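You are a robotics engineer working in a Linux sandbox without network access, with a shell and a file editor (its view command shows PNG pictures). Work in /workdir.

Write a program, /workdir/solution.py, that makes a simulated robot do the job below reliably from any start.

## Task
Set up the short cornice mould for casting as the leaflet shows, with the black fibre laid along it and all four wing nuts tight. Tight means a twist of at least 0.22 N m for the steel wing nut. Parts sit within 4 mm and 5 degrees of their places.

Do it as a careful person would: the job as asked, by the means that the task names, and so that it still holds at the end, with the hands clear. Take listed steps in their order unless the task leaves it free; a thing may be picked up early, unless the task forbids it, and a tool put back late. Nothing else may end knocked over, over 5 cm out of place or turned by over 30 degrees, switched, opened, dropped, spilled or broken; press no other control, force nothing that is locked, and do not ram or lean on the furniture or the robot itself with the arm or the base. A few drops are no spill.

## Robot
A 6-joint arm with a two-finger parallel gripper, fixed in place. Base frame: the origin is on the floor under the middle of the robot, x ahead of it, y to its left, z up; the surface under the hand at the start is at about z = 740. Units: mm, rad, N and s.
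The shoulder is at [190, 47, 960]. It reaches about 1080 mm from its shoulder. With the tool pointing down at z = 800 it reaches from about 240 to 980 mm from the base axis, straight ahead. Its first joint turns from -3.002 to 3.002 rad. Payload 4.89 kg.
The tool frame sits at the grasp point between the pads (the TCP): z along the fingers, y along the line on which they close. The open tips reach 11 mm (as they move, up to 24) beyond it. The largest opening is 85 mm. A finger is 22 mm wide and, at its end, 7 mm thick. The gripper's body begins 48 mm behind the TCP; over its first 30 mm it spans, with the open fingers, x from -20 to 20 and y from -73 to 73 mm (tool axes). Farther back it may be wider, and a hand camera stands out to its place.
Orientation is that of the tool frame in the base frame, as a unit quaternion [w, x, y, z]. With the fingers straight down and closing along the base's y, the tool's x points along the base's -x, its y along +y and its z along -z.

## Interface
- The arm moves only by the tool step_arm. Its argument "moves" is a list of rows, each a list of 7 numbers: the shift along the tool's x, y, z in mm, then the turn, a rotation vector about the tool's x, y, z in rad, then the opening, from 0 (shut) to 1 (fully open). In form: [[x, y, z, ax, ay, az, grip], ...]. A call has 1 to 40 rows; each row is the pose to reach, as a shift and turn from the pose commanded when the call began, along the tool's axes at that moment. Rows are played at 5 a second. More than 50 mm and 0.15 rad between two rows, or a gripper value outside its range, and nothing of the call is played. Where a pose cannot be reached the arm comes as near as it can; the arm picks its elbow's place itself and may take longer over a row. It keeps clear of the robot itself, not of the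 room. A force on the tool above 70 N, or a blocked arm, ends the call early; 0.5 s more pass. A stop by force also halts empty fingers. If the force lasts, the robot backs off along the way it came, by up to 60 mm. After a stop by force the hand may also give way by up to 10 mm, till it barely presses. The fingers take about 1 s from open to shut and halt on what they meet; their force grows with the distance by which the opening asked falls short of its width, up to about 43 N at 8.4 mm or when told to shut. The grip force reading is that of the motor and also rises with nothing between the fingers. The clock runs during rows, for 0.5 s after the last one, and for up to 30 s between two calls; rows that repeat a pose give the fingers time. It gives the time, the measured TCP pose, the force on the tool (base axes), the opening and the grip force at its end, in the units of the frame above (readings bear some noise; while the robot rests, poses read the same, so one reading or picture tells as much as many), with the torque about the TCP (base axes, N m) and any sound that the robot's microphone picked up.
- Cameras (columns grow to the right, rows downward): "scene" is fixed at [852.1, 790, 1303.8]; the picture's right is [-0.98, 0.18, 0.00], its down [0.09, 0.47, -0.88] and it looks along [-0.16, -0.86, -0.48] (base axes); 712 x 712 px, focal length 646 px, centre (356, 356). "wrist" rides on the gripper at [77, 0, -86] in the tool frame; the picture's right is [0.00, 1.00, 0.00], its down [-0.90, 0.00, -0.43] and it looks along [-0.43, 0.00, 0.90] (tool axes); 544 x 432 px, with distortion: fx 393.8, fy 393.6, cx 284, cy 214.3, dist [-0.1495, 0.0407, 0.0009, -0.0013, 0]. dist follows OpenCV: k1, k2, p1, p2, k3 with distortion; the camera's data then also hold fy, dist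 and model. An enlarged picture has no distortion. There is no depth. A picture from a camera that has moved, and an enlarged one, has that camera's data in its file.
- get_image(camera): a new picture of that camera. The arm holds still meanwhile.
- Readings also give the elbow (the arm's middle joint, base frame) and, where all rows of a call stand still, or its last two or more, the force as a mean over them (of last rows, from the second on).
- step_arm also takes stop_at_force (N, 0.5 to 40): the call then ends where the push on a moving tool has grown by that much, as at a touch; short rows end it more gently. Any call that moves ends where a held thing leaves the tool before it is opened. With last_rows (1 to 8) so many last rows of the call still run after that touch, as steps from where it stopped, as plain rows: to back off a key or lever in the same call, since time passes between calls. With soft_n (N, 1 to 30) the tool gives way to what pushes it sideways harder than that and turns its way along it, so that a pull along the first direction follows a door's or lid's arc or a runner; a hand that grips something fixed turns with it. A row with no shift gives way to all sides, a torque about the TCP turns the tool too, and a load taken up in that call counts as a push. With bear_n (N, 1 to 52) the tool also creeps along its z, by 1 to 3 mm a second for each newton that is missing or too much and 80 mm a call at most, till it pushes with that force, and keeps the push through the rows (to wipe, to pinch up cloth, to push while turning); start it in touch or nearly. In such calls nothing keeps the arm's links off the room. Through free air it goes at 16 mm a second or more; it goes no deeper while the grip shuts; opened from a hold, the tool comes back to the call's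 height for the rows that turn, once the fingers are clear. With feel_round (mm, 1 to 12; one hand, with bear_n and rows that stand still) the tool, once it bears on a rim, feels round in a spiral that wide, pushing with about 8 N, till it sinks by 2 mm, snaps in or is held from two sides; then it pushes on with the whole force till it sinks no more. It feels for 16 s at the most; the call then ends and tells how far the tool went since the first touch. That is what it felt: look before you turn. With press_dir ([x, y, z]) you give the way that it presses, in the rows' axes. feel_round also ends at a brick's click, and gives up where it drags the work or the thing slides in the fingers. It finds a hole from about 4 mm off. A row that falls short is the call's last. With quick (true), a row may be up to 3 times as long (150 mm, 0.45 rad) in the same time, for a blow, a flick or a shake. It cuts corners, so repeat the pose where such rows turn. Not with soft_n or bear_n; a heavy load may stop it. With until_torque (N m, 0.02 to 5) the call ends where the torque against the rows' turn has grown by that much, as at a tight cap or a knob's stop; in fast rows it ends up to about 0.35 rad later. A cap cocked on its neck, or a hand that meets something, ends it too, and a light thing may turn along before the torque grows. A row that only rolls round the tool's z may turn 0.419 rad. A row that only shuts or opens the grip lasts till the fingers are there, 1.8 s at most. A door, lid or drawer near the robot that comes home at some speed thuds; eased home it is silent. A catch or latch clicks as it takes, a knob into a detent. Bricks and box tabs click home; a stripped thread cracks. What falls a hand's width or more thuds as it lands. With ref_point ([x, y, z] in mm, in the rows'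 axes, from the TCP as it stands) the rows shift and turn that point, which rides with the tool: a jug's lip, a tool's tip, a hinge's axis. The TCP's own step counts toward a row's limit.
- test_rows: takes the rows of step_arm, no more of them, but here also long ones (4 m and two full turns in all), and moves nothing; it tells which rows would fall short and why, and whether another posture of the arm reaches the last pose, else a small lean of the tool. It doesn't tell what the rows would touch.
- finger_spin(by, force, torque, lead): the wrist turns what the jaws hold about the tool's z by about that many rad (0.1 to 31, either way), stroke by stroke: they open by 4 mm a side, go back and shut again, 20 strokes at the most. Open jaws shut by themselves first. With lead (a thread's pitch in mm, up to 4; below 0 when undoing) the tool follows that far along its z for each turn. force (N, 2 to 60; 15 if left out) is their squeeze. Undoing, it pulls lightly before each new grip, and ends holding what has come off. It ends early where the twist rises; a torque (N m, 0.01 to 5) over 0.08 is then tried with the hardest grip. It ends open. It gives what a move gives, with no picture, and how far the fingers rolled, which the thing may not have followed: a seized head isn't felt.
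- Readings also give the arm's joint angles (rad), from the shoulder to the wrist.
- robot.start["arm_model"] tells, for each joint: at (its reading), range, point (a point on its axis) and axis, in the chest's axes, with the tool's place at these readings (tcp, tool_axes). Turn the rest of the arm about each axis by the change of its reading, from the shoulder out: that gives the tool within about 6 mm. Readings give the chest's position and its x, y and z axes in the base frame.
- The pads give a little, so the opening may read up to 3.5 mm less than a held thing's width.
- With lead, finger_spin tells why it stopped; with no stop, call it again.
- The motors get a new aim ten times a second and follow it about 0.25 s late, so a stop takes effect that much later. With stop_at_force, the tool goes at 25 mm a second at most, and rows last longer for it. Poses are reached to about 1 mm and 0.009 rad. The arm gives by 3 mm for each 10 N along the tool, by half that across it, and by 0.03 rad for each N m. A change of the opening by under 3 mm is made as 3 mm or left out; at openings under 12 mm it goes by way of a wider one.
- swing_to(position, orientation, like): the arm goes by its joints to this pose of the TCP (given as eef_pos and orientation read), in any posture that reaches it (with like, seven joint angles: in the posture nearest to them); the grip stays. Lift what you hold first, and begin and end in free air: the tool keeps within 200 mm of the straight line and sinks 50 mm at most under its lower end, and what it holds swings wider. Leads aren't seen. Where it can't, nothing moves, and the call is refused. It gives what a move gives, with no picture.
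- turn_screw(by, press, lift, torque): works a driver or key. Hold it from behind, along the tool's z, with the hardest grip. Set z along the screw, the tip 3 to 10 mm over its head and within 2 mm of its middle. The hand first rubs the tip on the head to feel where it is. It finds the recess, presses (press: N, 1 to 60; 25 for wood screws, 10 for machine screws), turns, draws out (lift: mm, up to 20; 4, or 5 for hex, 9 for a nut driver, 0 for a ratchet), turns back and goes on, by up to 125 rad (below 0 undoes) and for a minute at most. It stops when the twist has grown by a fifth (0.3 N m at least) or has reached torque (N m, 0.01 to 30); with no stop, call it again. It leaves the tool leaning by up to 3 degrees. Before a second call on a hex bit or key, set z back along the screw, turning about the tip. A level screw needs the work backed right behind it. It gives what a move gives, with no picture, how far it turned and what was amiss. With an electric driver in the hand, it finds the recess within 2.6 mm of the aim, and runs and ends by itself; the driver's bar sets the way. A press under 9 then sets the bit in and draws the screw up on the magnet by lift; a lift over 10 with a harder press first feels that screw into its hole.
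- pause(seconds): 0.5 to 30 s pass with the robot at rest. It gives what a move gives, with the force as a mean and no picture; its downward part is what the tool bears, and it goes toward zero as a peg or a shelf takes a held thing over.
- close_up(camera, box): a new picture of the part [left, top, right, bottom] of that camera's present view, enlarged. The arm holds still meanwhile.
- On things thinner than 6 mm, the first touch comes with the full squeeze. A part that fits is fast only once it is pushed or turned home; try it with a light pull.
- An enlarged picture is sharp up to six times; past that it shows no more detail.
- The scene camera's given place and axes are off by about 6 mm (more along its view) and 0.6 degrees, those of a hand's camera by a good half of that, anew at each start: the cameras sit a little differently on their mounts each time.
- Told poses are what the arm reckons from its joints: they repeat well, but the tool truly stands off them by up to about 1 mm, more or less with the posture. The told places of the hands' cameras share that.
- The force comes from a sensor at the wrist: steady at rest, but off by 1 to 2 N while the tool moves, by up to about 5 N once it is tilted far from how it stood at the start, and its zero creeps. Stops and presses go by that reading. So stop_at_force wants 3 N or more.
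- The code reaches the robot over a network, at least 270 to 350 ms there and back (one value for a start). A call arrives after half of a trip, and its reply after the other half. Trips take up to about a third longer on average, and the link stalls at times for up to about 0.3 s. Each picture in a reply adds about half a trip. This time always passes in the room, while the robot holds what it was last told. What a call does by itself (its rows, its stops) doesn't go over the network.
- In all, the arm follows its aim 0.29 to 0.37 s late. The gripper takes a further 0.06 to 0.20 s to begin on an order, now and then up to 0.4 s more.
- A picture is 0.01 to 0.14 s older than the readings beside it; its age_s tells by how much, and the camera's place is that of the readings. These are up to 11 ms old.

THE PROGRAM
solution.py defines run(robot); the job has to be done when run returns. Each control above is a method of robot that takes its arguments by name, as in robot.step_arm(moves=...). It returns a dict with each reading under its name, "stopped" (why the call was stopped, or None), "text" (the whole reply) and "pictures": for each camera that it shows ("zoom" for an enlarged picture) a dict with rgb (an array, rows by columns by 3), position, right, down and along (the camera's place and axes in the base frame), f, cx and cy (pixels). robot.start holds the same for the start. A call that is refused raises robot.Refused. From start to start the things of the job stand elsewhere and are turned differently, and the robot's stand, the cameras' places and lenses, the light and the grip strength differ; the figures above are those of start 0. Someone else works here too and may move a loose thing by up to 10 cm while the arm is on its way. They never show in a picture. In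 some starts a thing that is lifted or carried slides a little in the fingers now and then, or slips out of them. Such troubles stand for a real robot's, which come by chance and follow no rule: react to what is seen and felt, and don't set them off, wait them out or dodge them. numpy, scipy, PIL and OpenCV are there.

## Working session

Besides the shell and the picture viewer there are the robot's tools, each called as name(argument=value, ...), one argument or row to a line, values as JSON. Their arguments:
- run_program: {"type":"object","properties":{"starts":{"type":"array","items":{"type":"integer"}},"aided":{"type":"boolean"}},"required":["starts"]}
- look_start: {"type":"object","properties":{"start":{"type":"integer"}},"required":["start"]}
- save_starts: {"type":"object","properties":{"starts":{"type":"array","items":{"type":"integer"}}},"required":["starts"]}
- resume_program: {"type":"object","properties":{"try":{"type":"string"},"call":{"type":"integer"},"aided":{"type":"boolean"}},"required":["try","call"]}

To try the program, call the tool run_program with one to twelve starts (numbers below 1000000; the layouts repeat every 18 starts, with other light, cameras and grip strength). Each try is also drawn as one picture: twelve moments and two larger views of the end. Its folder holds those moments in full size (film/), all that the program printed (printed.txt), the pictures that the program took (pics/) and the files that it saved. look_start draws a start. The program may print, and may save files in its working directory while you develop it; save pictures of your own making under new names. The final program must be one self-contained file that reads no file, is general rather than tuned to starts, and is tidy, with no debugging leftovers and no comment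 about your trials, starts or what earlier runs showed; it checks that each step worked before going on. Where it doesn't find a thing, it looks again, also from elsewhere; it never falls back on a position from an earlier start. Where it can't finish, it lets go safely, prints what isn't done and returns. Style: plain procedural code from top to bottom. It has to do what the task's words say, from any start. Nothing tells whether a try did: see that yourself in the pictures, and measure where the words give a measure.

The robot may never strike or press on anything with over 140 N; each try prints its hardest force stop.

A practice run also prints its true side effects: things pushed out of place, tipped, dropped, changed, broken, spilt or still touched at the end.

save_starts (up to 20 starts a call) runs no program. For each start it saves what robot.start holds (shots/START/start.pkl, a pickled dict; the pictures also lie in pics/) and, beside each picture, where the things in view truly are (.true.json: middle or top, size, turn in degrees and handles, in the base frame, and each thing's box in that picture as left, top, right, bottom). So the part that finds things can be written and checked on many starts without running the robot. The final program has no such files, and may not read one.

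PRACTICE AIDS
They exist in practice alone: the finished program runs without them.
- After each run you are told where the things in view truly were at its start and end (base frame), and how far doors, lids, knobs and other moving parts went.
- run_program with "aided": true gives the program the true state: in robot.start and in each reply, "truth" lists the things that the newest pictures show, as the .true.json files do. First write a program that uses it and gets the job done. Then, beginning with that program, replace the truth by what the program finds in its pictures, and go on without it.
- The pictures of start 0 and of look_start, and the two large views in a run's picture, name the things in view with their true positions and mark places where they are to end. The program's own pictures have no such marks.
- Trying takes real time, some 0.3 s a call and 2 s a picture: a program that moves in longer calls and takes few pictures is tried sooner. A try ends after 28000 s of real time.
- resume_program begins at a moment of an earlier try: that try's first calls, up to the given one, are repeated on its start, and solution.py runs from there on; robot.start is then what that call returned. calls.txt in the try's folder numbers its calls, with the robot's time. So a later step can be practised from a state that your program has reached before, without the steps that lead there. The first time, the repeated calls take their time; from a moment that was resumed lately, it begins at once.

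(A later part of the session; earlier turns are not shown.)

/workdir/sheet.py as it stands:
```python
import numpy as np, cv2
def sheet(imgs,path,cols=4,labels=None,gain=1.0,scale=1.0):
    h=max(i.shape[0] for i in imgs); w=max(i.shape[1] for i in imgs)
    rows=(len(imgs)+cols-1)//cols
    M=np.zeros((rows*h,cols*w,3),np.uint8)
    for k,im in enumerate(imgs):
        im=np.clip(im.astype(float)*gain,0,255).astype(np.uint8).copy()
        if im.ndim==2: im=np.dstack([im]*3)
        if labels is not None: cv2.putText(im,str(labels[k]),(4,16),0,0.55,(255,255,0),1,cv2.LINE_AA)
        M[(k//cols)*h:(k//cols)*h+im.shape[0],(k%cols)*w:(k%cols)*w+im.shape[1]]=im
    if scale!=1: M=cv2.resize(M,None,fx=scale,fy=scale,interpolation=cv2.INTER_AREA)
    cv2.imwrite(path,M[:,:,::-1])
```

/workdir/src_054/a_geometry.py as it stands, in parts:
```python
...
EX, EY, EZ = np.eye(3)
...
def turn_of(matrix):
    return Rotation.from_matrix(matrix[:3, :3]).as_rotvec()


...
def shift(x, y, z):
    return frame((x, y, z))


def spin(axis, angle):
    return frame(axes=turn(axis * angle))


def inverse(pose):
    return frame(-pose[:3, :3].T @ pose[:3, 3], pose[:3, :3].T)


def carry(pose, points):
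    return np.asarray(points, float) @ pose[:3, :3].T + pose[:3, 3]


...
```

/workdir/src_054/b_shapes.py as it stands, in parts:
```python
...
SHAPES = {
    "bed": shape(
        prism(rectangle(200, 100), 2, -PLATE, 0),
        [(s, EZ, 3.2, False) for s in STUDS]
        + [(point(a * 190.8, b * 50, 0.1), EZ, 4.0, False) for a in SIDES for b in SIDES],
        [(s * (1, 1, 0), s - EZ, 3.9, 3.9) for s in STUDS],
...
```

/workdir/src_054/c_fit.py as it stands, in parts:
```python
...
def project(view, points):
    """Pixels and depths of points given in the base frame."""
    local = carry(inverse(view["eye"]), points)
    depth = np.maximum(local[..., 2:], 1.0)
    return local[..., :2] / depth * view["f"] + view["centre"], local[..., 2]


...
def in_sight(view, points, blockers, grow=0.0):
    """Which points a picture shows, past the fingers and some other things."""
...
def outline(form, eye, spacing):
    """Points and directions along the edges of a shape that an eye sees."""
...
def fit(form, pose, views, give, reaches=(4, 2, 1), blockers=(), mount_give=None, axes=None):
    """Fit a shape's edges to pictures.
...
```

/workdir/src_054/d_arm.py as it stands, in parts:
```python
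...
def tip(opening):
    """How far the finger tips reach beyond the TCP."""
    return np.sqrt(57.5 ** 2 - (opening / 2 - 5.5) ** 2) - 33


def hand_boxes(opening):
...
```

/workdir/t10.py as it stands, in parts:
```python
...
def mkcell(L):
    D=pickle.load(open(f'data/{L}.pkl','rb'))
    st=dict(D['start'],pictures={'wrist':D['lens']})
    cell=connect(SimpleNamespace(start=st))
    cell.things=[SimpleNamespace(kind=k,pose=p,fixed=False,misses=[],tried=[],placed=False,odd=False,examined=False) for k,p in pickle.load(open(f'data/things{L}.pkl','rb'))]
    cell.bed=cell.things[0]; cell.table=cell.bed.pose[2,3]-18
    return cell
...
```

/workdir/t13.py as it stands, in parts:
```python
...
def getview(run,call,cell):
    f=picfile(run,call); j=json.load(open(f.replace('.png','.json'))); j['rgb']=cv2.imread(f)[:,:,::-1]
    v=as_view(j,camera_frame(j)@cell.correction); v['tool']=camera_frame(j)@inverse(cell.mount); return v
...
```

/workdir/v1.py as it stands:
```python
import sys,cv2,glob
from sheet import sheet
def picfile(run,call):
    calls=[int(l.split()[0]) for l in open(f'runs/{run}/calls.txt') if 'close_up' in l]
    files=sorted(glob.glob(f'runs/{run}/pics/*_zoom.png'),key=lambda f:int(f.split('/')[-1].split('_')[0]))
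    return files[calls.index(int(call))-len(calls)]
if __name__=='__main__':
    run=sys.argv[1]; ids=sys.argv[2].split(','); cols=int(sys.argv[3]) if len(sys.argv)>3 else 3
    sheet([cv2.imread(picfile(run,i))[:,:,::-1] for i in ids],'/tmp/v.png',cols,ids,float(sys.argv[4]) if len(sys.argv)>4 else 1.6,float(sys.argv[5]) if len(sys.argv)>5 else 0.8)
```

View /tmp/v.png

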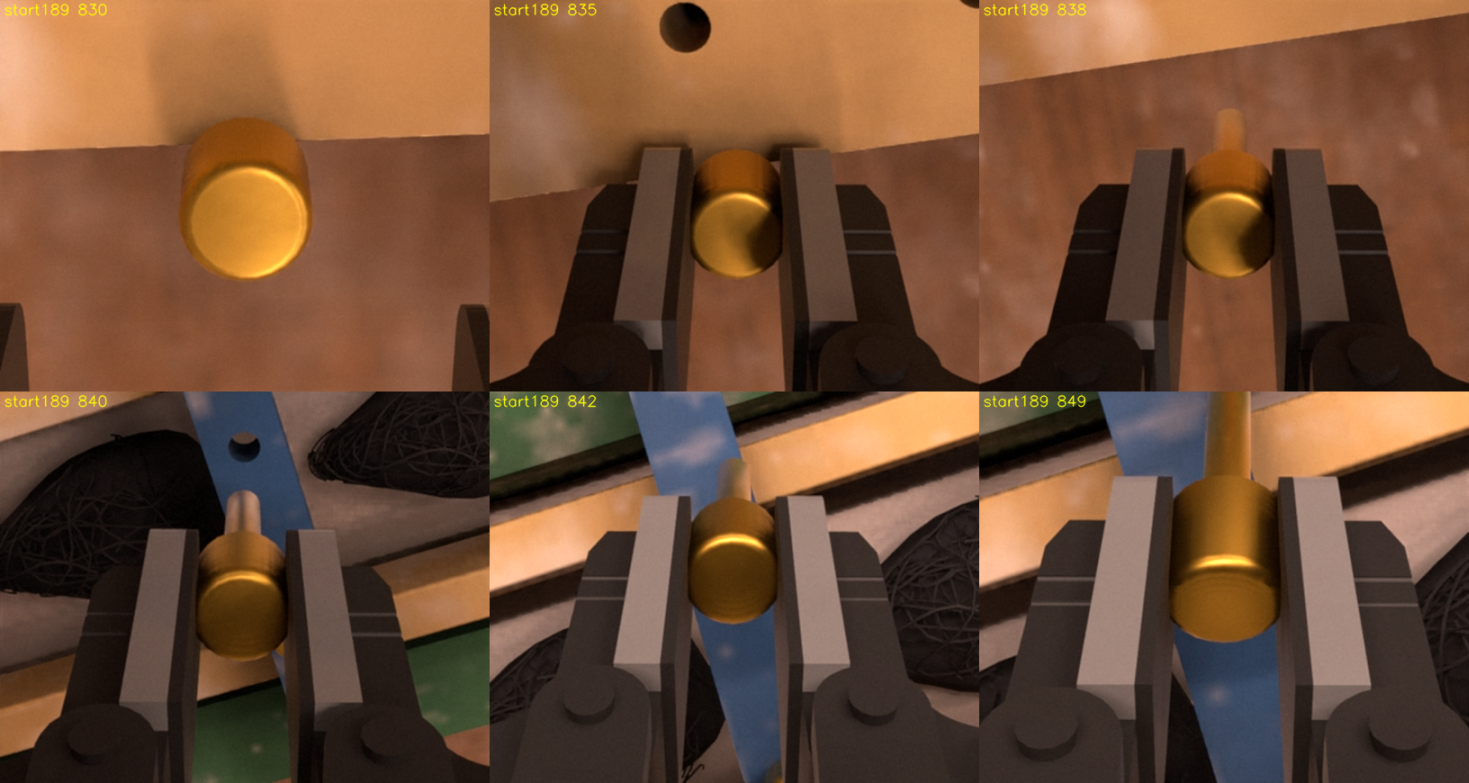

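```bash
cd /workdir && cat t13.py && cat src/c_fit.py && cat x_dev.py
```

```text
from dev import *
from v1 import picfile
g=load('k'); globals().update({k:v for k,v in g.items() if not k.startswith('__')})
np.set_printoptions(suppress=True, precision=2, linewidth=250)
def state(run,tag):
    return pickle.load(open(sorted(glob.glob(f'runs/{run}/state_*{tag}*.pkl'))[-1],'rb'))
def getview(run,call,cell):
    f=picfile(run,call); j=json.load(open(f.replace('.png','.json'))); j['rgb']=cv2.imread(f)[:,:,::-1]
    v=as_view(j,camera_frame(j)@cell.correction); v['tool']=camera_frame(j)@inverse(cell.mount); return v
if __name__=='__main__':
    ims=[]
    for run,calls,tag in (('028_start2',(155,),'left_fibre'),('026_start2',(556,558,580,582),'left_fibre')):
        cell,places,n=state(run,tag)
        for c in calls:
            v=getview(run,c,cell)
            for sx in (-1,1):
              for sy in (-1,1):
                gr=chart(cell.bed.pose@shift(sx*158,sy*68,42),(14,14),0.1); u,d=project(v,gr.points)
                if not in_picture(v,u).all(): continue
                im=np.clip(sample(v['rgb'],u)*1.7,0,255).astype(np.uint8)
                for y in (60,65,67,):
                    r=int(140+(sy*y-sy*68)*10); im[r,::6]=(0,255,255)
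                for x in (151,165):
                    r=int(140+(sx*x-sx*158)*10); im[::6,r]=(0,255,255)
                ims.append(im)
    sheet(ims,'/tmp/v.png',4)

# ---------------------------------------------------------------- fitting shapes to pictures

def project(view, points):
    """Pixels and depths of points given in the base frame."""
    local = carry(inverse(view["eye"]), points)
    depth = np.maximum(local[..., 2:], 1.0)
    return local[..., :2] / depth * view["f"] + view["centre"], local[..., 2]


def rays(view, pixels):
    flat = (np.asarray(pixels, float) - view["centre"]) / view["f"]
    return np.concatenate([flat, np.ones_like(flat[..., :1])], -1) @ view["eye"][:3, :3].T


def on_level(view, pixels, z):
    way, eye = rays(view, pixels), view["eye"][:3, 3]
    return eye + way * (z - eye[2]) / np.minimum(way[..., 2:], -1e-3)


def in_picture(view, pixels, margin=0):
    size = np.array(view["rgb"].shape[1::-1]) - 1
    return np.all((pixels >= margin) & (pixels <= size - margin), axis=-1)


def sample(image, pixels):
    grid = pixels.reshape(len(pixels), -1, 2).astype(np.float32)
    values = cv2.remap(image, grid, None, cv2.INTER_LINEAR, borderMode=cv2.BORDER_REPLICATE)
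    return values.reshape(pixels.shape[:-1] + image.shape[2:])


def hidden(eye, points, boxes, grow=0.0):
    """Which points have one of the boxes between them and the eye."""
    if not len(boxes):
        return np.zeros(len(points), bool)
    way = (points - eye)[:, None, None, :]
    way = np.where(abs(way) < 1e-9, 1e-9, way)
    t = (boxes + np.array([[-grow], [grow]]) - eye) / way
    enter, leave = t.min(2).max(2), t.max(2).min(2)
    return ((enter < leave) & (enter < 1) & (leave > 0)).any(1)


def in_sight(view, points, blockers, grow=0.0):
    """Which points a picture shows, past the fingers and some other things."""
    pixels, depth = project(view, points)
    seen = (depth > 30) & in_picture(view, pixels, 5)
    for place, boxes, margin in blockers + view["blockers"]:
        back = inverse(place)
        seen[seen] = ~hidden(carry(back, view["eye"][:3, 3]), carry(back, points[seen]), boxes, margin + grow)
    return seen


def outline(form, eye, spacing):
    """Points and directions along the edges of a shape that an eye sees."""
    points, ways = [np.zeros((0, 3))], [np.zeros((0, 3))]

    def line(a, b, gap):
        count = max(2, int(np.linalg.norm(b - a) / gap))
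        points.append(a + np.outer((np.arange(count) + 0.5) / count, b - a))
        ways.append(np.tile(unit(b - a), (count, 1)))

    for a, b, one, other in form["edges"]:
        if max(one @ (eye - a), other @ (eye - a)) > 0:
            line(a, b, spacing * np.clip(np.linalg.norm(b - a) / 40, 0.4, 1.5))
    for centre, axis, radius, hollow in form["rings"]:
        angles = np.arange(24) * np.pi / 12
        first = unit(np.cross(axis, (0.6, 0.8, 0.0)))
        spokes = np.outer(np.cos(angles), first) + np.outer(np.sin(angles), np.cross(axis, first))
        sight = unit(eye - centre)
        seen = np.full(24, axis @ sight > 0.15) | ((spokes @ sight > 0.15) & (not hollow))
        points.append(centre + radius * spokes[seen])
        ways.append(np.cross(axis, spokes[seen]))
    for a, b, ra, rb in form["cones"]:
        side = np.cross(unit(b - a), unit(eye - a))
        if np.linalg.norm(side) > 0.15:
            for sign in SIDES:
                line(a + sign * ra * unit(side), b + sign * rb * unit(side), spacing * 0.6)
    if len(form["body"]):
        sights = unit(form["body"] - eye)
        across = np.linalg.svd(sights)[2]
        flat = sights @ across[1:].T / (sights @ across[:1].T)
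        rim = form["body"][cv2.convexHull(flat.astype(np.float32), returnPoints=False)[:, 0]]
        for a, b in zip(rim, np.roll(rim, -1, 0)):
            line(a, b, spacing)
        return np.vstack(points), np.vstack(ways)
    points, ways = np.vstack(points), np.vstack(ways)
    seen = ~hidden(eye, points + 2 * unit(eye - points), form["boxes"], -0.3)
    return points[seen], ways[seen]


def find_edges(form, pose, view, reach, blockers):
    """For points on a shape's outline: the strongest colour steps within reach (mm) across it."""
    local = carry(inverse(pose), view["eye"][:3, 3])
    points, ways = outline(form, local, np.clip(10 * np.linalg.norm(local) / view["f"], 1.5, 6))
    world = carry(pose, points)
    pixels, depth = project(view, world)
    along = project(view, carry(pose, points + 0.1 * ways))[0] - pixels
    scale = view["f"] / np.maximum(depth, 1)
    keep = in_sight(view, world, blockers) & (np.linalg.norm(along, axis=1) > 0.015 * scale)
    if keep.sum() < 3:
        return None
    points, pixels, scale, along = points[keep], pixels[keep], scale[keep], unit(along[keep])
    across = along[:, ::-1] * (1, -1)
    pitch = np.maximum(reach * scale / 14, 0.5)
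    steps = pitch[:, None] * np.arange(-17, 18)
    spots = pixels[:, None] + steps[..., None] * across[:, None]
    colours = sum(sample(view["soft"], spots + k * along[:, None]) for k in (-3, -1.5, 0, 1.5, 3)) / 5
    slope = np.linalg.norm(colours[:, 2:] - colours[:, :-2], axis=2) / np.minimum(2 * pitch[:, None], 3)
    left, middle, right = slope[:, :-2], slope[:, 1:-1], slope[:, 2:]
    peaks = np.where((middle > left) & (middle >= right), middle, 0)
    offsets = steps[:, 2:-2] + pitch[:, None] * 0.5 * (left - right) / np.minimum(left - 2 * middle + right, -1e-6)
    order = np.argsort(-peaks, axis=1)[:, :4]
    peaks, offsets = np.take_along_axis(peaks, order, 1), np.take_along_axis(offsets, order, 1)
    strength = peaks ** 2 / (peaks ** 2 + EDGE_STEP ** 2) * np.sqrt(peaks / (peaks[:, :1] + 1e-6))
    return {"view": view, "points": points, "across": across, "scale": scale, "strength": strength,
            "found": np.sum(pixels * across, 1)[:, None] + offsets}


EDGE_STEP = 3.0


def edge_terms(edge, pose, mount):
    """Misses (mm) of the found steps, and their slopes by the pose and by the camera's mount."""
    view = edge["view"]
    relative = inverse(view["eye"] @ mount) @ pose
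    local = carry(relative, edge["points"])
    flat = local[:, :2] / local[:, 2:]
    place = np.sum((flat * view["f"] + view["centre"]) * edge["across"], 1)
    slope = np.c_[edge["across"], -np.sum(flat * edge["across"], 1)]
    own = slope @ relative[:3, :3]
    rows = np.c_[own, np.cross(edge["points"], own), -slope, -np.cross(local, slope)]
    return (edge["found"] - place[:, None]) / edge["scale"][:, None], rows


def fit(form, pose, views, give, reaches=(4, 2, 1), blockers=(), mount_give=None, axes=None):
    """Fit a shape's edges to pictures.

    give is how far the pose may be off: three shifts and three turns, along its own axes or along those given.
    Returns the pose, the share of the outline that was found, and a correction of the
    camera's mount (where mount_give allows one).
    """
    give = np.maximum(np.r_[give, np.zeros(6) if mount_give is None else mount_give], 1e-5)
    basis = np.eye(12)
    if axes is not None:
        basis[:3, :3] = basis[3:6, 3:6] = axes.T @ pose[:3, :3]
    stiffness = basis.T @ np.diag(give ** -2) @ basis
    total, mount, share = np.zeros(12), np.eye(4), 0.0
    for reach in reaches:
        edges = [find_edges(form, pose, dict(view, eye=view["eye"] @ mount), reach, list(blockers))
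                 for view in views]
        edges = [dict(edge, view=view) for edge, view in zip(edges, views) if edge]
        if not edges:
            return pose, 0.0, mount
        strength = np.vstack([edge["strength"] for edge in edges])
        pixel = 1 / np.concatenate([edge["scale"] for edge in edges])[:, None]
        for spread in reach * np.array([0.6, 0.5, 0.4, 0.3, 0.25, 0.2, 0.2]):
            misses, rows = (np.vstack(part) for part in zip(*[edge_terms(e, pose, mount) for e in edges]))
            weight = strength * np.exp(-0.5 * misses ** 2 / (spread ** 2 + (0.6 * pixel) ** 2))
            weight = weight / (weight.sum(1, keepdims=True) + 0.3) / (0.5 ** 2 + pixel ** 2)
            normal = rows.T @ (rows * weight.sum(1, keepdims=True)) + stiffness
            step = np.linalg.solve(normal, rows.T @ np.sum(weight * misses, 1) - stiffness @ total)
            total += step
            pose = pose @ frame(step[:3], turn(step[3:6]))
            mount = mount @ frame(step[6:9], turn(step[9:]))
        share = np.mean(((abs(misses) < 0.35 + pixel) & (strength > 0.25)).any(1))
    return pose, share, mount


# ---- dev wrapper
import pickle, os, json, time, traceback
np.set_printoptions(suppress=True, precision=1, linewidth=250)
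class Proxy:
    def __init__(s, robot, n=0): s.r=robot; s.n=n; s.start=robot.start; s.Refused=robot.Refused; s.t=0
    def __getattr__(s, name):
        f=getattr(s.r,name)
        def call(**k):
            if s.n>2300: raise Until
            s.n+=1; r=f(**k); s.t=r.get('time_s',s.t)
            if name=='close_up': print('      [pic',s.n,']',end='')
            if r.get('stopped') and 'stop_at_force' not in k and 'until_torque' not in k: print('    STOPPED',s.n,r['stopped'])
            for l in r.get('text','').split('\n'):
                if 'sound' in l.lower() or 'heard' in l.lower() or 'thud' in l.lower(): print('    SOUND',s.n,l[:200])
            return r
        return call
CFG=json.load(open('/workdir/cfg.json'))
def save(cell,places,tag):
    r=cell.robot; cell.robot=None
    pickle.dump((cell,places,r.n),open(f'state_{r.n:04d}_{tag}.pkl','wb')); cell.robot=r
    print(f'== {tag} call {r.n} t={r.t:.0f} cpu={time.process_time():.0f}',flush=True)
class Until(Exception): pass
def checkpoint(cell,places,place):
    save(cell,places,place.name.replace(' ','_')); DROP['place']=place.name
    if place.name==CFG.get('until'): raise Until
DROP={'rng':None,'left':None,'done':set(),'place':'', 'held':None}
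_play=play
def play(cell, poses, opening=None, **options):
    if cell.held is not DROP['held']:
        DROP['held']=cell.held; DROP['left']=None
        if cell.held and DROP['place'] not in DROP['done'] and DROP['rng'].random()<CFG.get('drop',{}).get(cell.held.kind,0):
            DROP['left']=int(DROP['rng'].integers(*CFG.get('rows',(4,24))))
    if cell.held and DROP['left'] is not None and not options and opening is None:
        if DROP['left']<len(poses):
            k=DROP['left']; DROP['left']=None; DROP['done'].add(DROP['place']); was=cell.opening
            if k: _play(cell,poses[:k])
            print('    INJECT',cell.held.kind,(inverse(cell.bed.pose)@cell.tool@inverse(cell.grasp))[:3,3])
            _play(cell,[poses[k]]*2,min(85,cell.width+22)); _play(cell,[poses[k]]*3,was)
            return False
        DROP['left']-=len(poses)
    return _play(cell,poses,opening,**options)
_run=run; _connect=connect; _mould=mould; _prepare=prepare
def run(robot):
    global connect,mould,prepare
    if CFG.get('state'):
        cell,places,n=pickle.load(open(CFG['state'],'rb')); cell.robot=Proxy(robot,n); note(cell,robot.start)
        connect=lambda r:cell; mould=lambda:places; prepare=lambda c,p:True
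    if CFG.get('skip'):
        mould=lambda:[p for p in _mould() if p.kind not in CFG['skip']]
    DROP['rng']=np.random.default_rng(int(abs(sum(robot.start['eef_pos']))*10)+CFG.get('seed',0))
    import sys
    out=sys.stdout; sys.stdout=open('log.txt','w',buffering=1)
    try: _run(Proxy(robot))
    except Until: print('until')
    except Exception: print(traceback.format_exc())
    sys.stdout=out
    L=open('log.txt').read().split('\n')
    print('\n'.join(l.strip()[:60] for l in L[:-2] if any(k in l for k in ('LOST','Error','FAILED')))[-200:]); print(L[-2][:120])
```

```bash
cd /workdir && grep -h "SLID" runs/04[0-3]_*/log.txt runs/03[1-6]_*/log.txt 2>/dev/null | awk '{print $2}' | sort | uniq -c; grep "SLID pin" runs/04[0-3]_*/log.txt runs/03[1-6]_*/log.txt | cut -c1-170 | head -50
```

```text
     11 bridge
     21 lath
    168 nut
    112 pin
     16 rule
     16 stop
    152 wad
runs/040_start120/log.txt:    SLID pin 805 1.0 [ 0.4 -0.4  3.1] [-33.2   8.1   0.1]
runs/040_start120/log.txt:    SLID pin 815 0.61 [ 8.  -9.6  2. ] [274.6 -38.3   5.4]
runs/040_start121/log.txt:    SLID pin 901 0.93 [15.7 10.7 -0.5] [ 232.1 -292.1    0.7]
runs/040_start121/log.txt:    SLID pin 901 1.0 [17.1 11.7  3. ] [ 258.6 -329.6   -0. ]
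runs/040_start121/log.txt:    SLID pin 906 0.95 [-1.  -1.2  3.9] [6.1 0.1 0.1]
runs/040_start123/log.txt:    SLID pin 795 0.92 [-0.6  1.6  0.1] [56.7 -9.8 -0.3]
runs/040_start123/log.txt:    SLID pin 795 0.97 [-1.1  1.9 -0.6] [55.  -5.6 -0.2]
runs/040_start124/log.txt:    SLID pin 849 1.0 [ 2.5  0.8 -2.9] [13.2 -1.5  0.1]
runs/040_start127/log.txt:    SLID pin 943 0.96 [ 0.7 -0.8 -4.1] [ -2.9 -36.9   0.1]
runs/040_start131/log.txt:    SLID pin 890 0.58 [ 4.4  4.3 -3.8] [ 35.1 -59.7   0.1]
runs/040_start131/log.txt:    SLID pin 890 0.69 [15.2 12.7  1.3] [ 221.1 -318.3   -2.6]
runs/040_start131/log.txt:    SLID pin 895 1.0 [-1.5 -2.   4.6] [-12.7   4.4   0.2]
runs/041_start132/log.txt:    SLID pin 812 0.78 [12.8  0.4 -2.6] [ -11.1 -217.5   -1.5]
runs/041_start132/log.txt:    SLID pin 812 0.78 [11.1  0.3  1. ] [ -10.7 -205.2    0. ]
runs/041_start132/log.txt:    SLID pin 815 1.0 [-2.5  0.6  5.4] [-5.6 27.8  0.1]
runs/041_start132/log.txt:    SLID pin 823 0.65 [17.   0.4 -0.2] [327.    3.9  -2.6]
runs/041_start134/log.txt:    SLID pin 1388 1.0 [ 1.   0.5 -5.9] [-118.5   30.5    2. ]
runs/041_start134/log.txt:    SLID pin 1388 0.9 [-0.4  0.2 -2.5] [-49.1 -17.6   7.8]
runs/041_start134/log.txt:    SLID pin 1391 0.91 [-0.2 -0.5  1.8] [ 50.7 -33.7  -0.5]
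runs/041_start135/log.txt:    SLID pin 1409 0.62 [-6.7  2.6 -3.2] [166.6 -88.1 -66.2]
runs/041_start135/log.txt:    SLID pin 1411 0.89 [ 1.7 -2.8  4.4] [ 38.1 211.1   7.3]
runs/041_start136/log.txt:    SLID pin 2041 0.95 [-1.3  1.5  2. ] [ -9.8 -12.6  -0. ]
runs/041_start146/log.txt:    SLID pin 1179 0.94 [ 0.9  1.7 -3.1] [ -2.8 -14.3   0.7]
runs/042_start150/log.txt:    SLID pin 866 0.56 [12.6  0.2 -1.2] [  -0.1 -243.    -0.5]
runs/042_start150/log.txt:    SLID pin 894 0.94 [-0.9  3.5 -4.5] [-13.2  -6.5   0.1]
runs/042_start150/log.txt:    SLID pin 894 0.96 [-1.   2.  -1.8] [-29.   -2.5   0. ]
runs/042_start151/log.txt:    SLID pin 967 0.89 [ 1.2  0.9 -2.2] [13.2 13.7  0.4]
runs/042_start152/log.txt:    SLID pin 923 0.58 [2.1 4.5 1.6] [108.1 -36.1   0.7]
runs/042_start152/log.txt:    SLID pin 923 0.61 [ -5.  -13.3   0.6] [-270.1  111.2    0.4]
runs/042_start156/log.txt:    SLID pin 777 0.92 [-1.8 -0.8 -2.2] [-0.3 -3.7  1.1]
runs/042_start156/log.txt:    SLID pin 806 0.93 [ 1.9 -0.6 -2.9] [-12.2  13.8  -0. ]
runs/042_start156/log.txt:    SLID pin 817 0.81 [12.5 -5.6  5.6] [294.  113.5  -6.5]
runs/031_start64/log.txt:    SLID pin 869 0.96 [-3.   1.9 -6.2] [ 17.  -38.1  -1.8]
runs/031_start65/log.txt:    SLID pin 917 0.78 [-5.1 -8.5  0.8] [ 234.8    2.7 -122.9]
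runs/031_start65/log.txt:    SLID pin 920 0.67 [ 1.7 -1.8  2. ] [85.1  3.2  0.3]
runs/031_start65/log.txt:    SLID pin 922 0.6 [-2.3  0.   4.1] [-10.8   2.9   0.5]
runs/031_start65/log.txt:    SLID pin 950 0.95 [ 2.1 -0.5  1.5] [ 8.5 12.6 -0.3]
runs/031_start65/log.txt:    SLID pin 976 0.59 [-12.   -7.6   5.2] [-130.5  218.4    3.3]
runs/031_start65/log.txt:    SLID pin 976 0.62 [-7.6 -5.  -1.6] [-102.8  161.8    5.9]
runs/031_start65/log.txt:    SLID pin 979 0.95 [ 5.1  2.8 -9.4] [ -0.7 -38.7   5.2]
runs/033_start73/log.txt:    SLID pin 1122 0.91 [-0.5  2.2 -0.2] [-80.8  29.7   0.3]
runs/033_start73/log.txt:    SLID pin 1130 0.91 [-5.2 -4.6  1.7] [-76.1  -6.5  -1.2]
runs/033_start74/log.txt:    SLID pin 787 0.95 [-0.7 -2.7 -4.2] [-0.6 -3.4 -0. ]
runs/033_start74/log.txt:    SLID pin 798 0.78 [15.8 -3.2  1. ] [202.5 151.6   6.9]
runs/033_start76/log.txt:    SLID pin 769 0.6 [-7.1  6.   4. ] [-146.5   -3.7   -0.2]
runs/033_start79/log.txt:    SLID pin 1051 0.97 [ 0.2 -0.2 -0.6] [ -3.7 -65.8   0.3]
runs/033_start79/log.txt:    SLID pin 1051 0.99 [ 0.2 -0.2 -0.5] [ -3.6 -64.1   0.3]
runs/033_start79/log.txt:    SLID pin 1124 0.98 [ 1.7  0.7 -2. ] [12.  10.6  0.3]
runs/033_start81/log.txt:    SLID pin 1086 0.92 [ 15.2 -15.1   7.5] [  -0.1 -458.3   -3.5]
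runs/033_start81/log.txt:    SLID pin 1127 0.5 [ 12.1 -13.2   3.2] [-291.5 -313.5   10.1]
```

```bash
cd /workdir && for a in "040_start120 815" "040_start121 901" "040_start131 890" "042_start150 866" "042_start152 923" "042_start156 817" "033_start81 1127"; do set -- $a; echo "== $a"; n=$(grep -n "SLID pin $2" runs/$1/log.txt | head -1 | cut -d: -f1); sed -n "$((n-3)),$((n+11))p" runs/$1/log.txt | grep -v "SLID\|under\|presence" | cut -c1-110; done
```

```text
== 040_start120 815
    STOPPED 813 stopped in row 3: it sank and bears again, or is held from two sides; the commanded pose is no
    felt [-0.   3.  -1.2] [0.2 0.9 2.5] stopped in row 3: it sank and bears again, or is held from two sides; 
      [pic 815 ]    in hand pin 0.61 [ 1.2 12.4  2. ] [274.6 -38.3   5.4] w 13.7
      [pic 818 ]      [pic 820 ]    inspect near right pin 0.87 [-1.5 -0.8 -0.3] [ 0. -0. -0.]
      [pic 821 ]      [pic 823 ]    inspect left fibre wad 0.93 [ 0.3 -0.2  2.5] [ 0.5 -1.1  1.1]
      [pic 824 ]      [pic 826 ]    inspect middle fibre wad 0.97 [1.  0.1 2.4] [ 1.4 -1.5 -0.3]
      [pic 827 ]      [pic 829 ]    inspect right fibre wad 0.95 [ 0.4 -1.2  2.7] [ 1.7 -2.5  0.9]
      [pic 830 ]      [pic 832 ]    inspect far lath 0.99 [-0.1  1.4 -0.2] [ 0.3 -0.   0.1]
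      [pic 833 ]      [pic 835 ]    inspect near lath 0.99 [ 1.   1.9 -0.1] [-0.1  0.   0.2]
The mould is set up.
== 040_start121 901
    down True [-0.3 -0.4  1.4] [ 0.4 -0.4  0.6]
    shut 13.6 24.0 [ 0.4 -0.2  0.8]
      [pic 901 ]    in hand pin 0.93 [14.9 11.8 -0.4] [ 232.1 -292.1    0.7] w 13.6
    in hand pin 1.0 [16.2 12.8  3. ] [ 258.6 -329.6   -0. ] w 13.6
    depth error 13.339536307484337
      [pic 904 ]    in hand pin 0.85 [-0.3  0.2  0.5] [-9.5 35.7 -0.1] w 13.6
      [pic 906 ]    in hand pin 0.95 [ 0.1 -1.5  3.9] [6.1 0.1 0.1] w 13.6
      [pic 908 ]    in hand pin 1.0 [-0.  -0.2  0.3] [ 5.5 -1.6 -0. ] w 13.6
    aligned [-0.3 -0.4 39.1] [0.6 3.6 0.6]
    lower 6.0 [ 0.1 -0.3  5.4] [-0.5  0.   0.6] [ 0.  -0.1  0. ] False
      [pic 914 ]      [pic 916 ]    inspect near right pin 0.97 [-0.3  1.5 -0.1] [-0.1 -0.  -0. ]
== 040_start131 890
    down True [-0.3  0.2  0.2] [0.1 0.5 0.5]
    shut 14.0 40.9 [-0.1  0.3  0.4]
      [pic 890 ]    in hand pin 0.58 [ 4.6  4.1 -3.8] [ 35.1 -59.7   0.1] w 14.0
    in hand pin 0.69 [15.8 12.   1.3] [ 221.1 -318.3   -2.6] w 14.0
    depth error 15.107322754202642
      [pic 893 ]    in hand pin 0.91 [-0.4  0.3  0.6] [-20.6  19.9   0.5] w 14.0
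      [pic 895 ]    in hand pin 1.0 [ 0.3 -2.5  4.6] [-12.7   4.4   0.2] w 14.0
      [pic 897 ]    in hand pin 1.0 [ 0.  -0.3  0.4] [ 2.7 -1.6 -0. ] w 14.0
    aligned [ 0.2  0.2 39.2] [ 0.9  0.2 -1.9]
    lower 6.0 [ 0.4 -0.  38.1] [0.4 0.1 0.3] [ 0. -0.  0.] True
    STOPPED 902 stopped in row 3: it sank and bears again, or is held from two sides; the commanded pose is no
== 042_start150 866
    down True [ 0.1 -0.  -0. ] [ 0.3 -0.2 -0.3]
    shut 14.1 25.3 [ 0.3 -0.2 -0.3]
      [pic 866 ]    in hand pin 0.56 [12.6  0.3 -1.2] [  -0.1 -243.    -0.5] w 14.1
    in hand pin 0.52 [-0.4  0.3  0.8] [-5.7 28.6 -0. ] w 14.1
    depth error 6.271036557606095
      [pic 869 ]    in hand pin 0.97 [0.3 0.3 0.7] [-5.3 14.7  0. ] w 14.1
      [pic 871 ]    in hand pin 0.96 [ 0.1 -0.4 -0.1] [-6.  -4.8  0. ] w 14.1
      [pic 873 ]    in hand pin 1.0 [ 0.1 -0.2  0.1] [-3.5 -2.   0. ] w 14.1
    aligned [ 0.2 -0.3 38.6] [ 4.5 -6.3 -5. ]
    lower -1.5 [-0.2  0.7 -0.3] [ 0.2 -0.1  1.9] [0.1 0.1 0. ] False
      [pic 880 ]      [pic 882 ]    inspect far left pin 0.88 [ 1.6 -0.2 -0.2] [-0.  0.  0.]
== near_left_pin call 882 t=1808 cpu=106
  pick pin cost 1.3 at [151.5 160.2 -17.9] open 34 lean 0.0 G [ 0.   0.  58.5] [ 0.  0. -1.]
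== 042_start152 923
    down True [-0.5  0.4 -0.1] [0.9 0.9 1.2]
    shut 13.9 35.6 [0.8 0.9 1.3]
      [pic 923 ]    in hand pin 0.58 [2.1 4.5 1.6] [108.1 -36.1   0.7] w 13.9
    in hand pin 0.61 [ -4.9 -13.3   0.6] [-270.1  111.2    0.4] w 13.9
    depth error 2.7292422929696727
      [pic 926 ]    in hand pin 0.98 [ 0.1 -1.4  0.5] [ 5.6 -4.2 -0. ] w 13.9
      [pic 928 ]    in hand pin 1.0 [ 0.1  0.3 -0.4] [-1.1  1.7  0. ] w 13.9
      [pic 930 ]    in hand pin 1.0 [-0.   0.  -0.2] [-5.4 -1.8  0. ] w 13.9
    aligned [ 0.3  0.1 38.9] [-3.  -1.1 -4.6]
    lower -1.5 [ 0.2  0.3 -0.6] [0.5 0.7 1. ] [-0.1  0.1  0. ] True
      [pic 935 ]      [pic 937 ]    inspect near right pin 0.9 [ 0.2 -1.4 -0.1] [0.1 0.  0. ]
      [pic 938 ]      [pic 940 ]    inspect left fibre wad 0.95 [0.1 0.1 2.9] [-1.1  0.  -0.3]
== 042_start156 817
    STOPPED 815 stopped in row 3: it sank and bears again, or is held from two sides; the commanded pose is no
    felt [ 0.1  2.3 -3.5] [-0.8 -0.9  3.9] stopped in row 3: it sank and bears again, or is held from two side
      [pic 817 ]    in hand pin 0.81 [-4.8 12.8  5.6] [294.  113.5  -6.5] w 13.6
    lower 0 [-4.7 14.9  2.2] [-1.5  0.1  6.5] [ 0.2 -0.1  0. ] False
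      [pic 821 ]      [pic 823 ]    inspect far right pin 0.92 [ 1.8  0.2 -0.1] [-0.  0.  0.]
== near_right_pin call 823 t=1565 cpu=67
  pick pin cost 1.7 at [113.2 121.7 -17.9] open 34 lean 0.0 G [ 0.   0.  58.5] [ 0.  0. -1.]
      [pic 828 ]    refit pin 0.95 [0.2 0.5 0.2] [  0.8  -1.  -81.9]
    down True [-0.3 -0.8  0.2] [-0.5 -0.5  0.9]
    shut 14.0 20.5 [-0.6 -0.7  1.1]
      [pic 832 ]    in hand pin 0.91 [-1.   0.7 -0.1] [ 1.3 -2.   0.2] w 14.0
    in hand pin 0.91 [-1.   0.8 -0.4] [-1.7 -2.7  0.2] w 14.0
    depth error 1.3985600412848385
== 033_start81 1127
    down True [-0.  -0.9  0.6] [ 1.1 -0.2  0.9]
    shut 14.0 38.1 [ 0.9 -0.2  0.7]
      [pic 1127 ]    in hand pin 0.5 [ 11.6 -13.6   3.2] [-291.5 -313.5   10.1] w 14.0
    in hand pin 0.56 [ 12.3 -14.5   4.9] [-315.4 -244.4   -4.3] w 14.0
    depth error 8.026500075523273
      [pic 1130 ]    in hand pin 0.94 [ 0.7 -0.1  2.4] [19.6 28.3 -0.1] w 14.0
    drift 8.1 24
      [pic 1132 ]    in hand pin 1.0 [-0.2  0.4 -0.4] [6.  0.6 0.1] w 14.0
      [pic 1134 ]    in hand pin 1.0 [-0.1 -0.   0. ] [0.9 1.9 0. ] w 14.0
    aligned [ 0.2 -0.5 39. ] [ 4.6 -1.3 -2. ]
    lower 2.0 [ 0.2 -0.6  1.4] [ 1.   0.2 -0.1] [-0.   0.1 -0. ] False
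      [pic 1138 ]      [pic 1140 ]    inspect far right pin 0.9 [-1.7 -0.5 -0.2] [ 0.1 -0.  -0. ]
```

```bash
cd /workdir && cat dev.py | head -40; cat > t51.py <<'EOF'
from t13 import *
from t10 import mkcell
import sys
def draw(v,form,pose,col):
    pts,_=outline(form,carry(inverse(pose),v['eye'][:3,3]),1.0); w=carry(pose,pts)
    k=in_sight(v,w,[]); u,_=project(v,w)
    for (x,y),kk in zip(u,k):
        if kk: cv2.circle(v['im'],(int(x),int(y)),1,col,-1)
cell=mkcell(9); run='054_start189'; form=SHAPES['pin']
def gv(c):
    v=getview(run,c,cell); v['blockers']=[(v['tool'],hand_boxes(14)[5:],1.5)]; v['im']=np.clip(v['rgb']*1.5,0,255).astype(np.uint8).copy(); return v
v=gv(838); best=None
for a in (-0.3,-0.15,0,0.15,0.3):
  for dx in (-4,0,4):
    G=shift(dx,0,12)@spin(EY,a)@spin(EX,np.pi)@shift(0,0,-40)
    p,s,_=fit(form,v['tool']@G,[v],(3,3,3,0.1,0.1,0.1),(5,3,2,1,0.6))
    L=inverse(v['tool'])@p; print(a,dx,round(s,2),carry(L,(0,0,40)),L[:3,2])
    if best is None or s>best[0]: best=s,L
ims=[]
L=best[1]
for c in (835,838,840,842,849):
    v=gv(c); expected=v['tool']@L; closing=abs(inverse(L)[:3,1])
    give=np.r_[0.6+4*(1-closing),0.015+0.1*closing]
    pose,share,_=fit(form,expected,[v],give*0.4,(2,1,0.6)); out=[round(share,2)]; draw(v,form,pose,(0,255,0))
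    pads=v['tool']@shift(0,0,tip(14)-10); b=(share,None)
    for swing,reach in ((0,4),(0,9),(-0.12,6),(0.12,6),(-0.25,6),(0.25,6),(-0.4,6),(0.4,6)):
        slid,better,_=fit(form,pads@spin(EY,swing)@inverse(pads)@expected,[v],give,(reach,reach*0.6,2,1,0.6))
        out.append((swing,round(float(better),2),round(float(turn_of(inverse(v['tool'])@slid@inverse(L))[1]),2)))
        if better>b[0]: b=better,slid
    if b[1] is not None: draw(v,form,b[1],(255,0,255))
    print(c,out); ims.append(v['im'])
sheet(ims,'/tmp/v.png',3)
EOF
python3 t51.py
```

```text
import glob,pickle,os,sys,json,time
import numpy as np,cv2
from sheet import sheet
def load(upto='z'):
    g={}
    src=''.join(open(f).read() for f in sorted(glob.glob('/workdir/src/*.py')) if os.path.basename(f)[0]<=upto)
    open('/tmp/dev_src.py','w').write(src)
    exec(compile(src,'/tmp/dev_src.py','exec'),g); return g
def draw(g,view,items,gain=1.3):
    im=np.clip(view['rgb']*gain,0,255).astype(np.uint8).copy()
    for form,pose in items:
        if isinstance(form,str): form=g['SHAPES'][form]
        eye=g['carry'](g['inverse'](pose),view['eye'][:3,3])
        if not len(form['edges']) and not form['rings']:
            form=g['shape']([e for b in form['boxes'] for e in g['prism']([(b[0,0],b[0,1]),(b[1,0],b[0,1]),(b[1,0],b[1,1]),(b[0,0],b[1,1])],2,b[0,2],b[1,2])])
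        P,_=g['outline'](form,eye,np.clip(8*np.linalg.norm(eye)/view['f'],0.7,6))
        u,d=g['project'](view,g['carry'](pose,P))
        for x,y in u[(d>20)&g['in_picture'](view,u)]: cv2.circle(im,(int(x*16),int(y*16)),12,(0,255,255),-1,cv2.LINE_AA,4)
    return im
def data(g,L):
    D=pickle.load(open(f'/workdir/data/{L}.pkl','rb'))
    for k in ('first','cal','survey','leaf'):
        for v in D[k]: v['soft']=cv2.GaussianBlur(v['rgb'].astype(np.float32),(0,0),0.8)
    D['scene']['soft']=cv2.GaussianBlur(D['scene']['rgb'].astype(np.float32),(0,0),0.8)
    return D
def truth(L): return json.load(open(f'/workdir/shots/{L}/pics/000_scene.true.json'))['things']
KIND={'green side rule':'rule','red end stop':'stop','pine lath':'lath','blue bridge':'bridge','fibre wad':'wad','brass pin':'pin','steel wing nut':'nut'}
def true_poses(g,things):
    out=[]
    for t in things:
        k=KIND.get(t['name'])
        if k is None: continue
        yaw=np.radians(t['yaw'])+(np.pi/2 if k in('stop','bridge') else 0)
        out.append((k,g['frame']([t['centre'][0],t['centre'][1],t['foot_top_z'][0]],g['turn'](g['EZ']*yaw)),t))
    return out
def d0(g):
    V=pickle.load(open('/workdir/d0.pkl','rb'))
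    C=g['frame']([1.06,0.22,-4.36],g['turn'](np.array([0,0.48,0.33])/300))
    return [dict(g['as_view'](v['pic'],g['camera_frame'](v['pic'])@C),tag=v['tag']) for v in V]
-0.3 -4 0.61 [-5.9 -1.3 10.5] [ 0.3 -0.1 -0.9]
-0.3 0 0.73 [ 3.4 -1.8 13.4] [ 0.4 -0.  -0.9]
-0.3 4 0.88 [ 3.9 -1.5 13.6] [ 0.2 -0.  -1. ]
-0.15 -4 0.58 [-5.3 -1.8 10.7] [ 0.2  0.  -1. ]
-0.15 0 0.88 [ 3.6 -1.4 14.1] [ 0.2 -0.  -1. ]
-0.15 4 0.85 [ 4.6 -1.4 12.5] [ 0.2 -0.  -1. ]
0 -4 0.58 [-4.8  0.5 12.5] [-0.  0. -1.]
0 0 0.62 [-3.2  0.4 10.7] [-0.  0. -1.]
0 4 0.43 [ 5.4 -1.5 14.4] [-0.  0. -1.]
0.15 -4 0.57 [-3.5  0.4 10.8] [-0.  0. -1.]
0.15 0 0.38 [-3.4 -0.9 13.7] [-0.3 -0.  -1. ]
0.15 4 0.41 [ 7.2 -2.  12.3] [-0. -0. -1.]
0.3 -4 0.38 [-3.3 -1.  13.3] [-0.3 -0.  -1. ]
0.3 0 0.37 [-2.2 -1.1 11.6] [-0.3 -0.  -1. ]
0.3 4 0.33 [ 4.2 -2.  10.7] [-0.2 -0.  -1. ]
835 [np.float64(0.52), (0, 0.28, 0.04), (0, 0.64, -0.14), (-0.12, 0.6, -0.15), (0.12, 0.28, 0.04), (-0.25, 0.5, -0.08), (0.25, 0.19, 0.09), (-0.4, 0.5, -0.36), (0.4, 0.29, 0.28)]
838 [np.float64(0.8), (0, 0.82, 0.01), (0, 0.79, 0.01), (-0.12, 0.65, -0.15), (0.12, 0.8, 0.01), (-0.25, 0.53, -0.07), (0.25, 0.3, 0.26), (-0.4, 0.69, -0.37), (0.4, 0.31, 0.51)]
840 [np.float64(0.9), (0, 0.91, -0.0), (0, 0.93, -0.0), (-0.12, 0.96, -0.0), (0.12, 0.91, -0.0), (-0.25, 0.62, -0.16), (0.25, 0.48, 0.18), (-0.4, 0.65, -0.36), (0.4, 0.52, 0.18)]
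842 [np.float64(0.89), (0, 0.96, 0.01), (0, 0.96, 0.01), (-0.12, 0.81, -0.17), (0.12, 0.93, 0.0), (-0.25, 0.81, -0.17), (0.25, 0.87, 0.0), (-0.4, 0.56, -0.37), (0.4, 0.58, 0.54)]
849 [np.float64(0.79), (0, 0.9, 0.12), (0, 0.83, 0.1), (-0.12, 0.64, -0.08), (0.12, 1.0, 0.23), (-0.25, 0.7, -0.15), (0.25, 0.98, 0.29), (-0.4, 0.62, -0.45), (0.4, 0.89, 0.41)]
```

View /tmp/v.png

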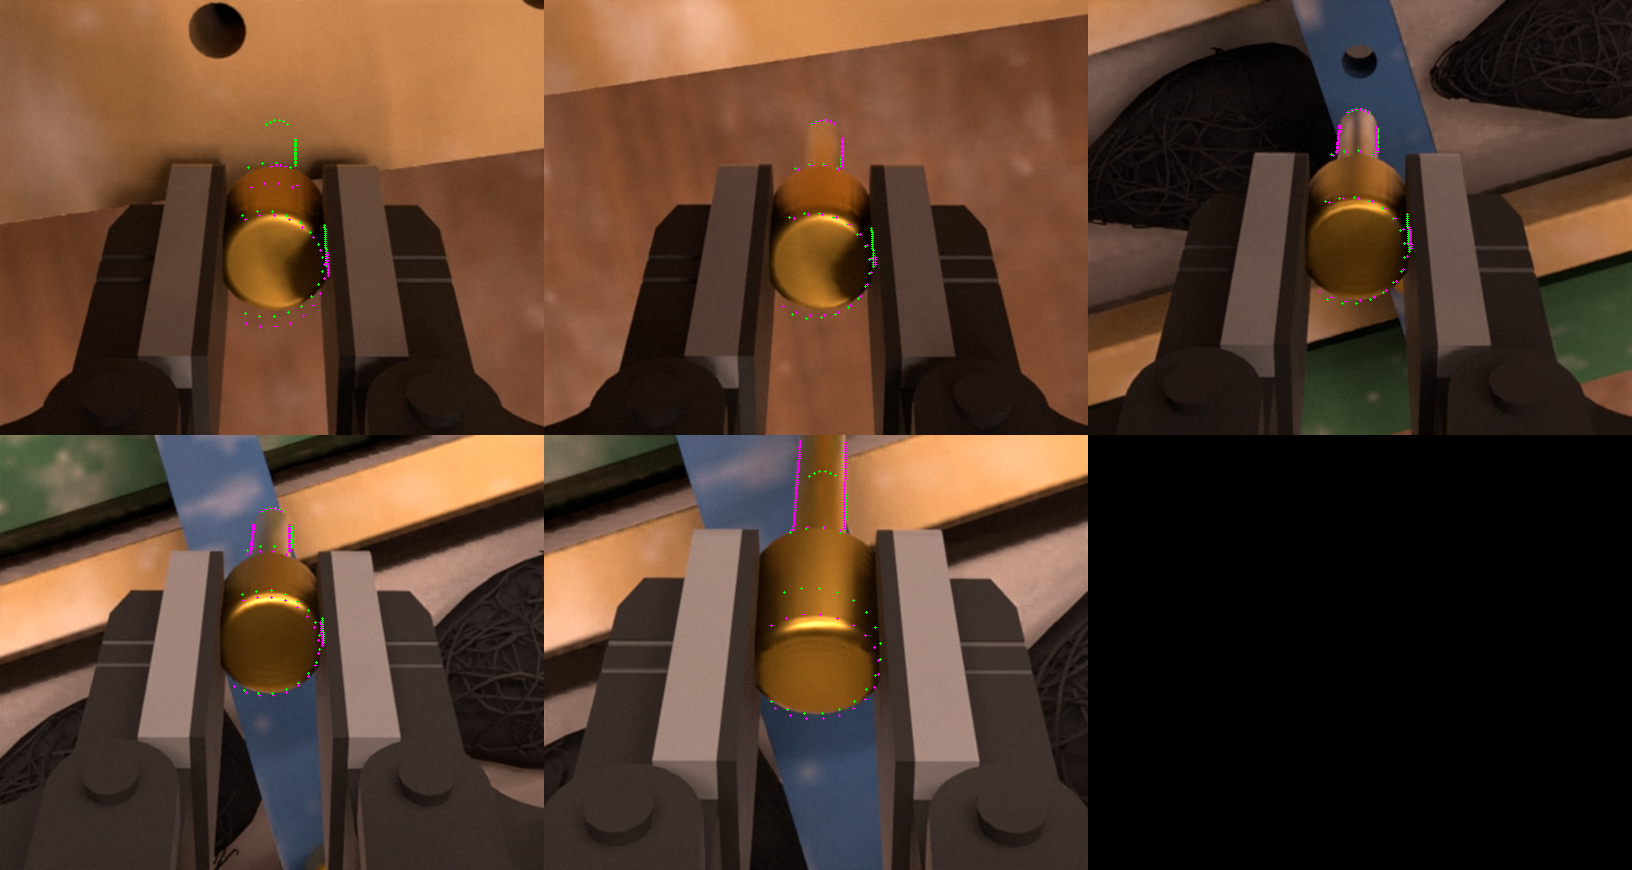

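```bash
cd /workdir && python3 - <<'EOF'
import glob,re,numpy as np
np.set_printoptions(precision=1,suppress=True,linewidth=200)
D={};S={}
for f in glob.glob('runs/04[02]_*/log.txt')+glob.glob('runs/03[35]_*/log.txt'):
    L=open(f).read().split('\n'); k=None
    for i,l in enumerate(L):
        m=re.search(r'in hand (\w+) ([\d.]+) \[(.*?)\] \[(.*?)\]',l)
        if m: k=m[1]; sh=float(m[2])
        if 'depth error' in l: D.setdefault(k,[]).append((float(l.split()[-1]),sh))
        m=re.search(r'SLID (\w+) (\d+) ([\d.]+) \[(.*?)\] \[(.*?)\]',l)
        if m and m[1] in('rule','stop','lath','bridge'): S.setdefault(m[1],[]).append((float(m[3]),round(np.linalg.norm([float(x) for x in m[4].split()]),1),round(np.linalg.norm([float(x) for x in m[5].split()]))))
for k,v in D.items():
    v=np.array(v); print(k,len(v),'depth',np.percentile(v[:,0],[0,2,10,50,90,98,100]),'share%',100*np.percentile(v[:,1],[0,2,10,50]))
    if k=='pin': print(v[(abs(v[:,0])>3.5)|(v[:,1]<0.7)].round(2).tolist())
for k,v in S.items(): print(k,[(a,float(b),c) for a,b,c in v])
EOF
grep -n "def blockers" -A8 src/*.py; grep -n "holding(cell\|measure_grasp\|depth_error" src/j_nut.py
```

```text
nut 401 depth [-12.7  -3.1  -2.4  -1.7  -1.1  -0.4   2.7] share% [64. 86. 91. 96.]
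wad 173 depth [-5.3 -4.8 -2.9 -1.2  2.1 11.7 13.6] share% [50.  60.3 72.2 89. ]
pin 179 depth [-2.4 -1.8 -0.7  1.   3.  11.6 15.1] share% [51.  54.2 86.  95. ]
[[3.97, 0.89], [-0.19, 0.52], [2.73, 0.61], [6.27, 0.52], [8.17, 0.96], [15.11, 0.69], [13.34, 1.0], [4.92, 1.0], [10.62, 0.7], [8.03, 0.56], [10.83, 0.52], [7.15, 0.51], [14.57, 0.67], [-2.44, 0.67], [7.37, 0.6], [12.59, 1.0], [6.46, 0.64]]
lath [(1.0, 3.1, 7), (1.0, 2.8, 11), (0.94, 7.4, 36), (1.0, 2.8, 2), (1.0, 2.6, 9), (1.0, 2.7, 9), (0.97, 3.5, 40), (1.0, 2.9, 9), (0.97, 2.1, 108), (0.9, 1.2, 59), (1.0, 4.8, 24), (1.0, 2.6, 3)]
rule [(0.87, 2.5, 55), (0.97, 3.9, 18), (1.0, 3.2, 89), (0.94, 4.4, 18), (0.9, 6.0, 7), (0.97, 3.5, 40), (0.85, 6.6, 130), (0.87, 3.8, 30)]
stop [(0.99, 8.8, 40), (0.99, 11.8, 322), (0.94, 4.3, 2), (0.94, 3.5, 48), (0.97, 2.6, 51), (0.87, 3.0, 9)]
bridge [(0.96, 3.4, 30), (0.88, 12.4, 28)]
src/e_find.py:172:def blockers(cell, *but):
src/e_find.py-173-    return [(thing.pose, SHAPES[thing.kind]["boxes"], 1.0) for thing in cell.things
src/e_find.py-174-            if not any(thing is other for other in but)]
src/e_find.py-175-
src/e_find.py-176-
src/e_find.py-177-def find_leaflet(cell, views):
src/e_find.py-178-    """The leaflet's pose, from its pale margin against what lies round it, and how well it fits."""
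src/e_find.py-179-    def margin(inset):
src/e_find.py-180-        return [point(x, 0, 6) + inset * SLOPE for x in np.linspace(-190, 190, 8)] + [
41:        if not holding(cell):
```

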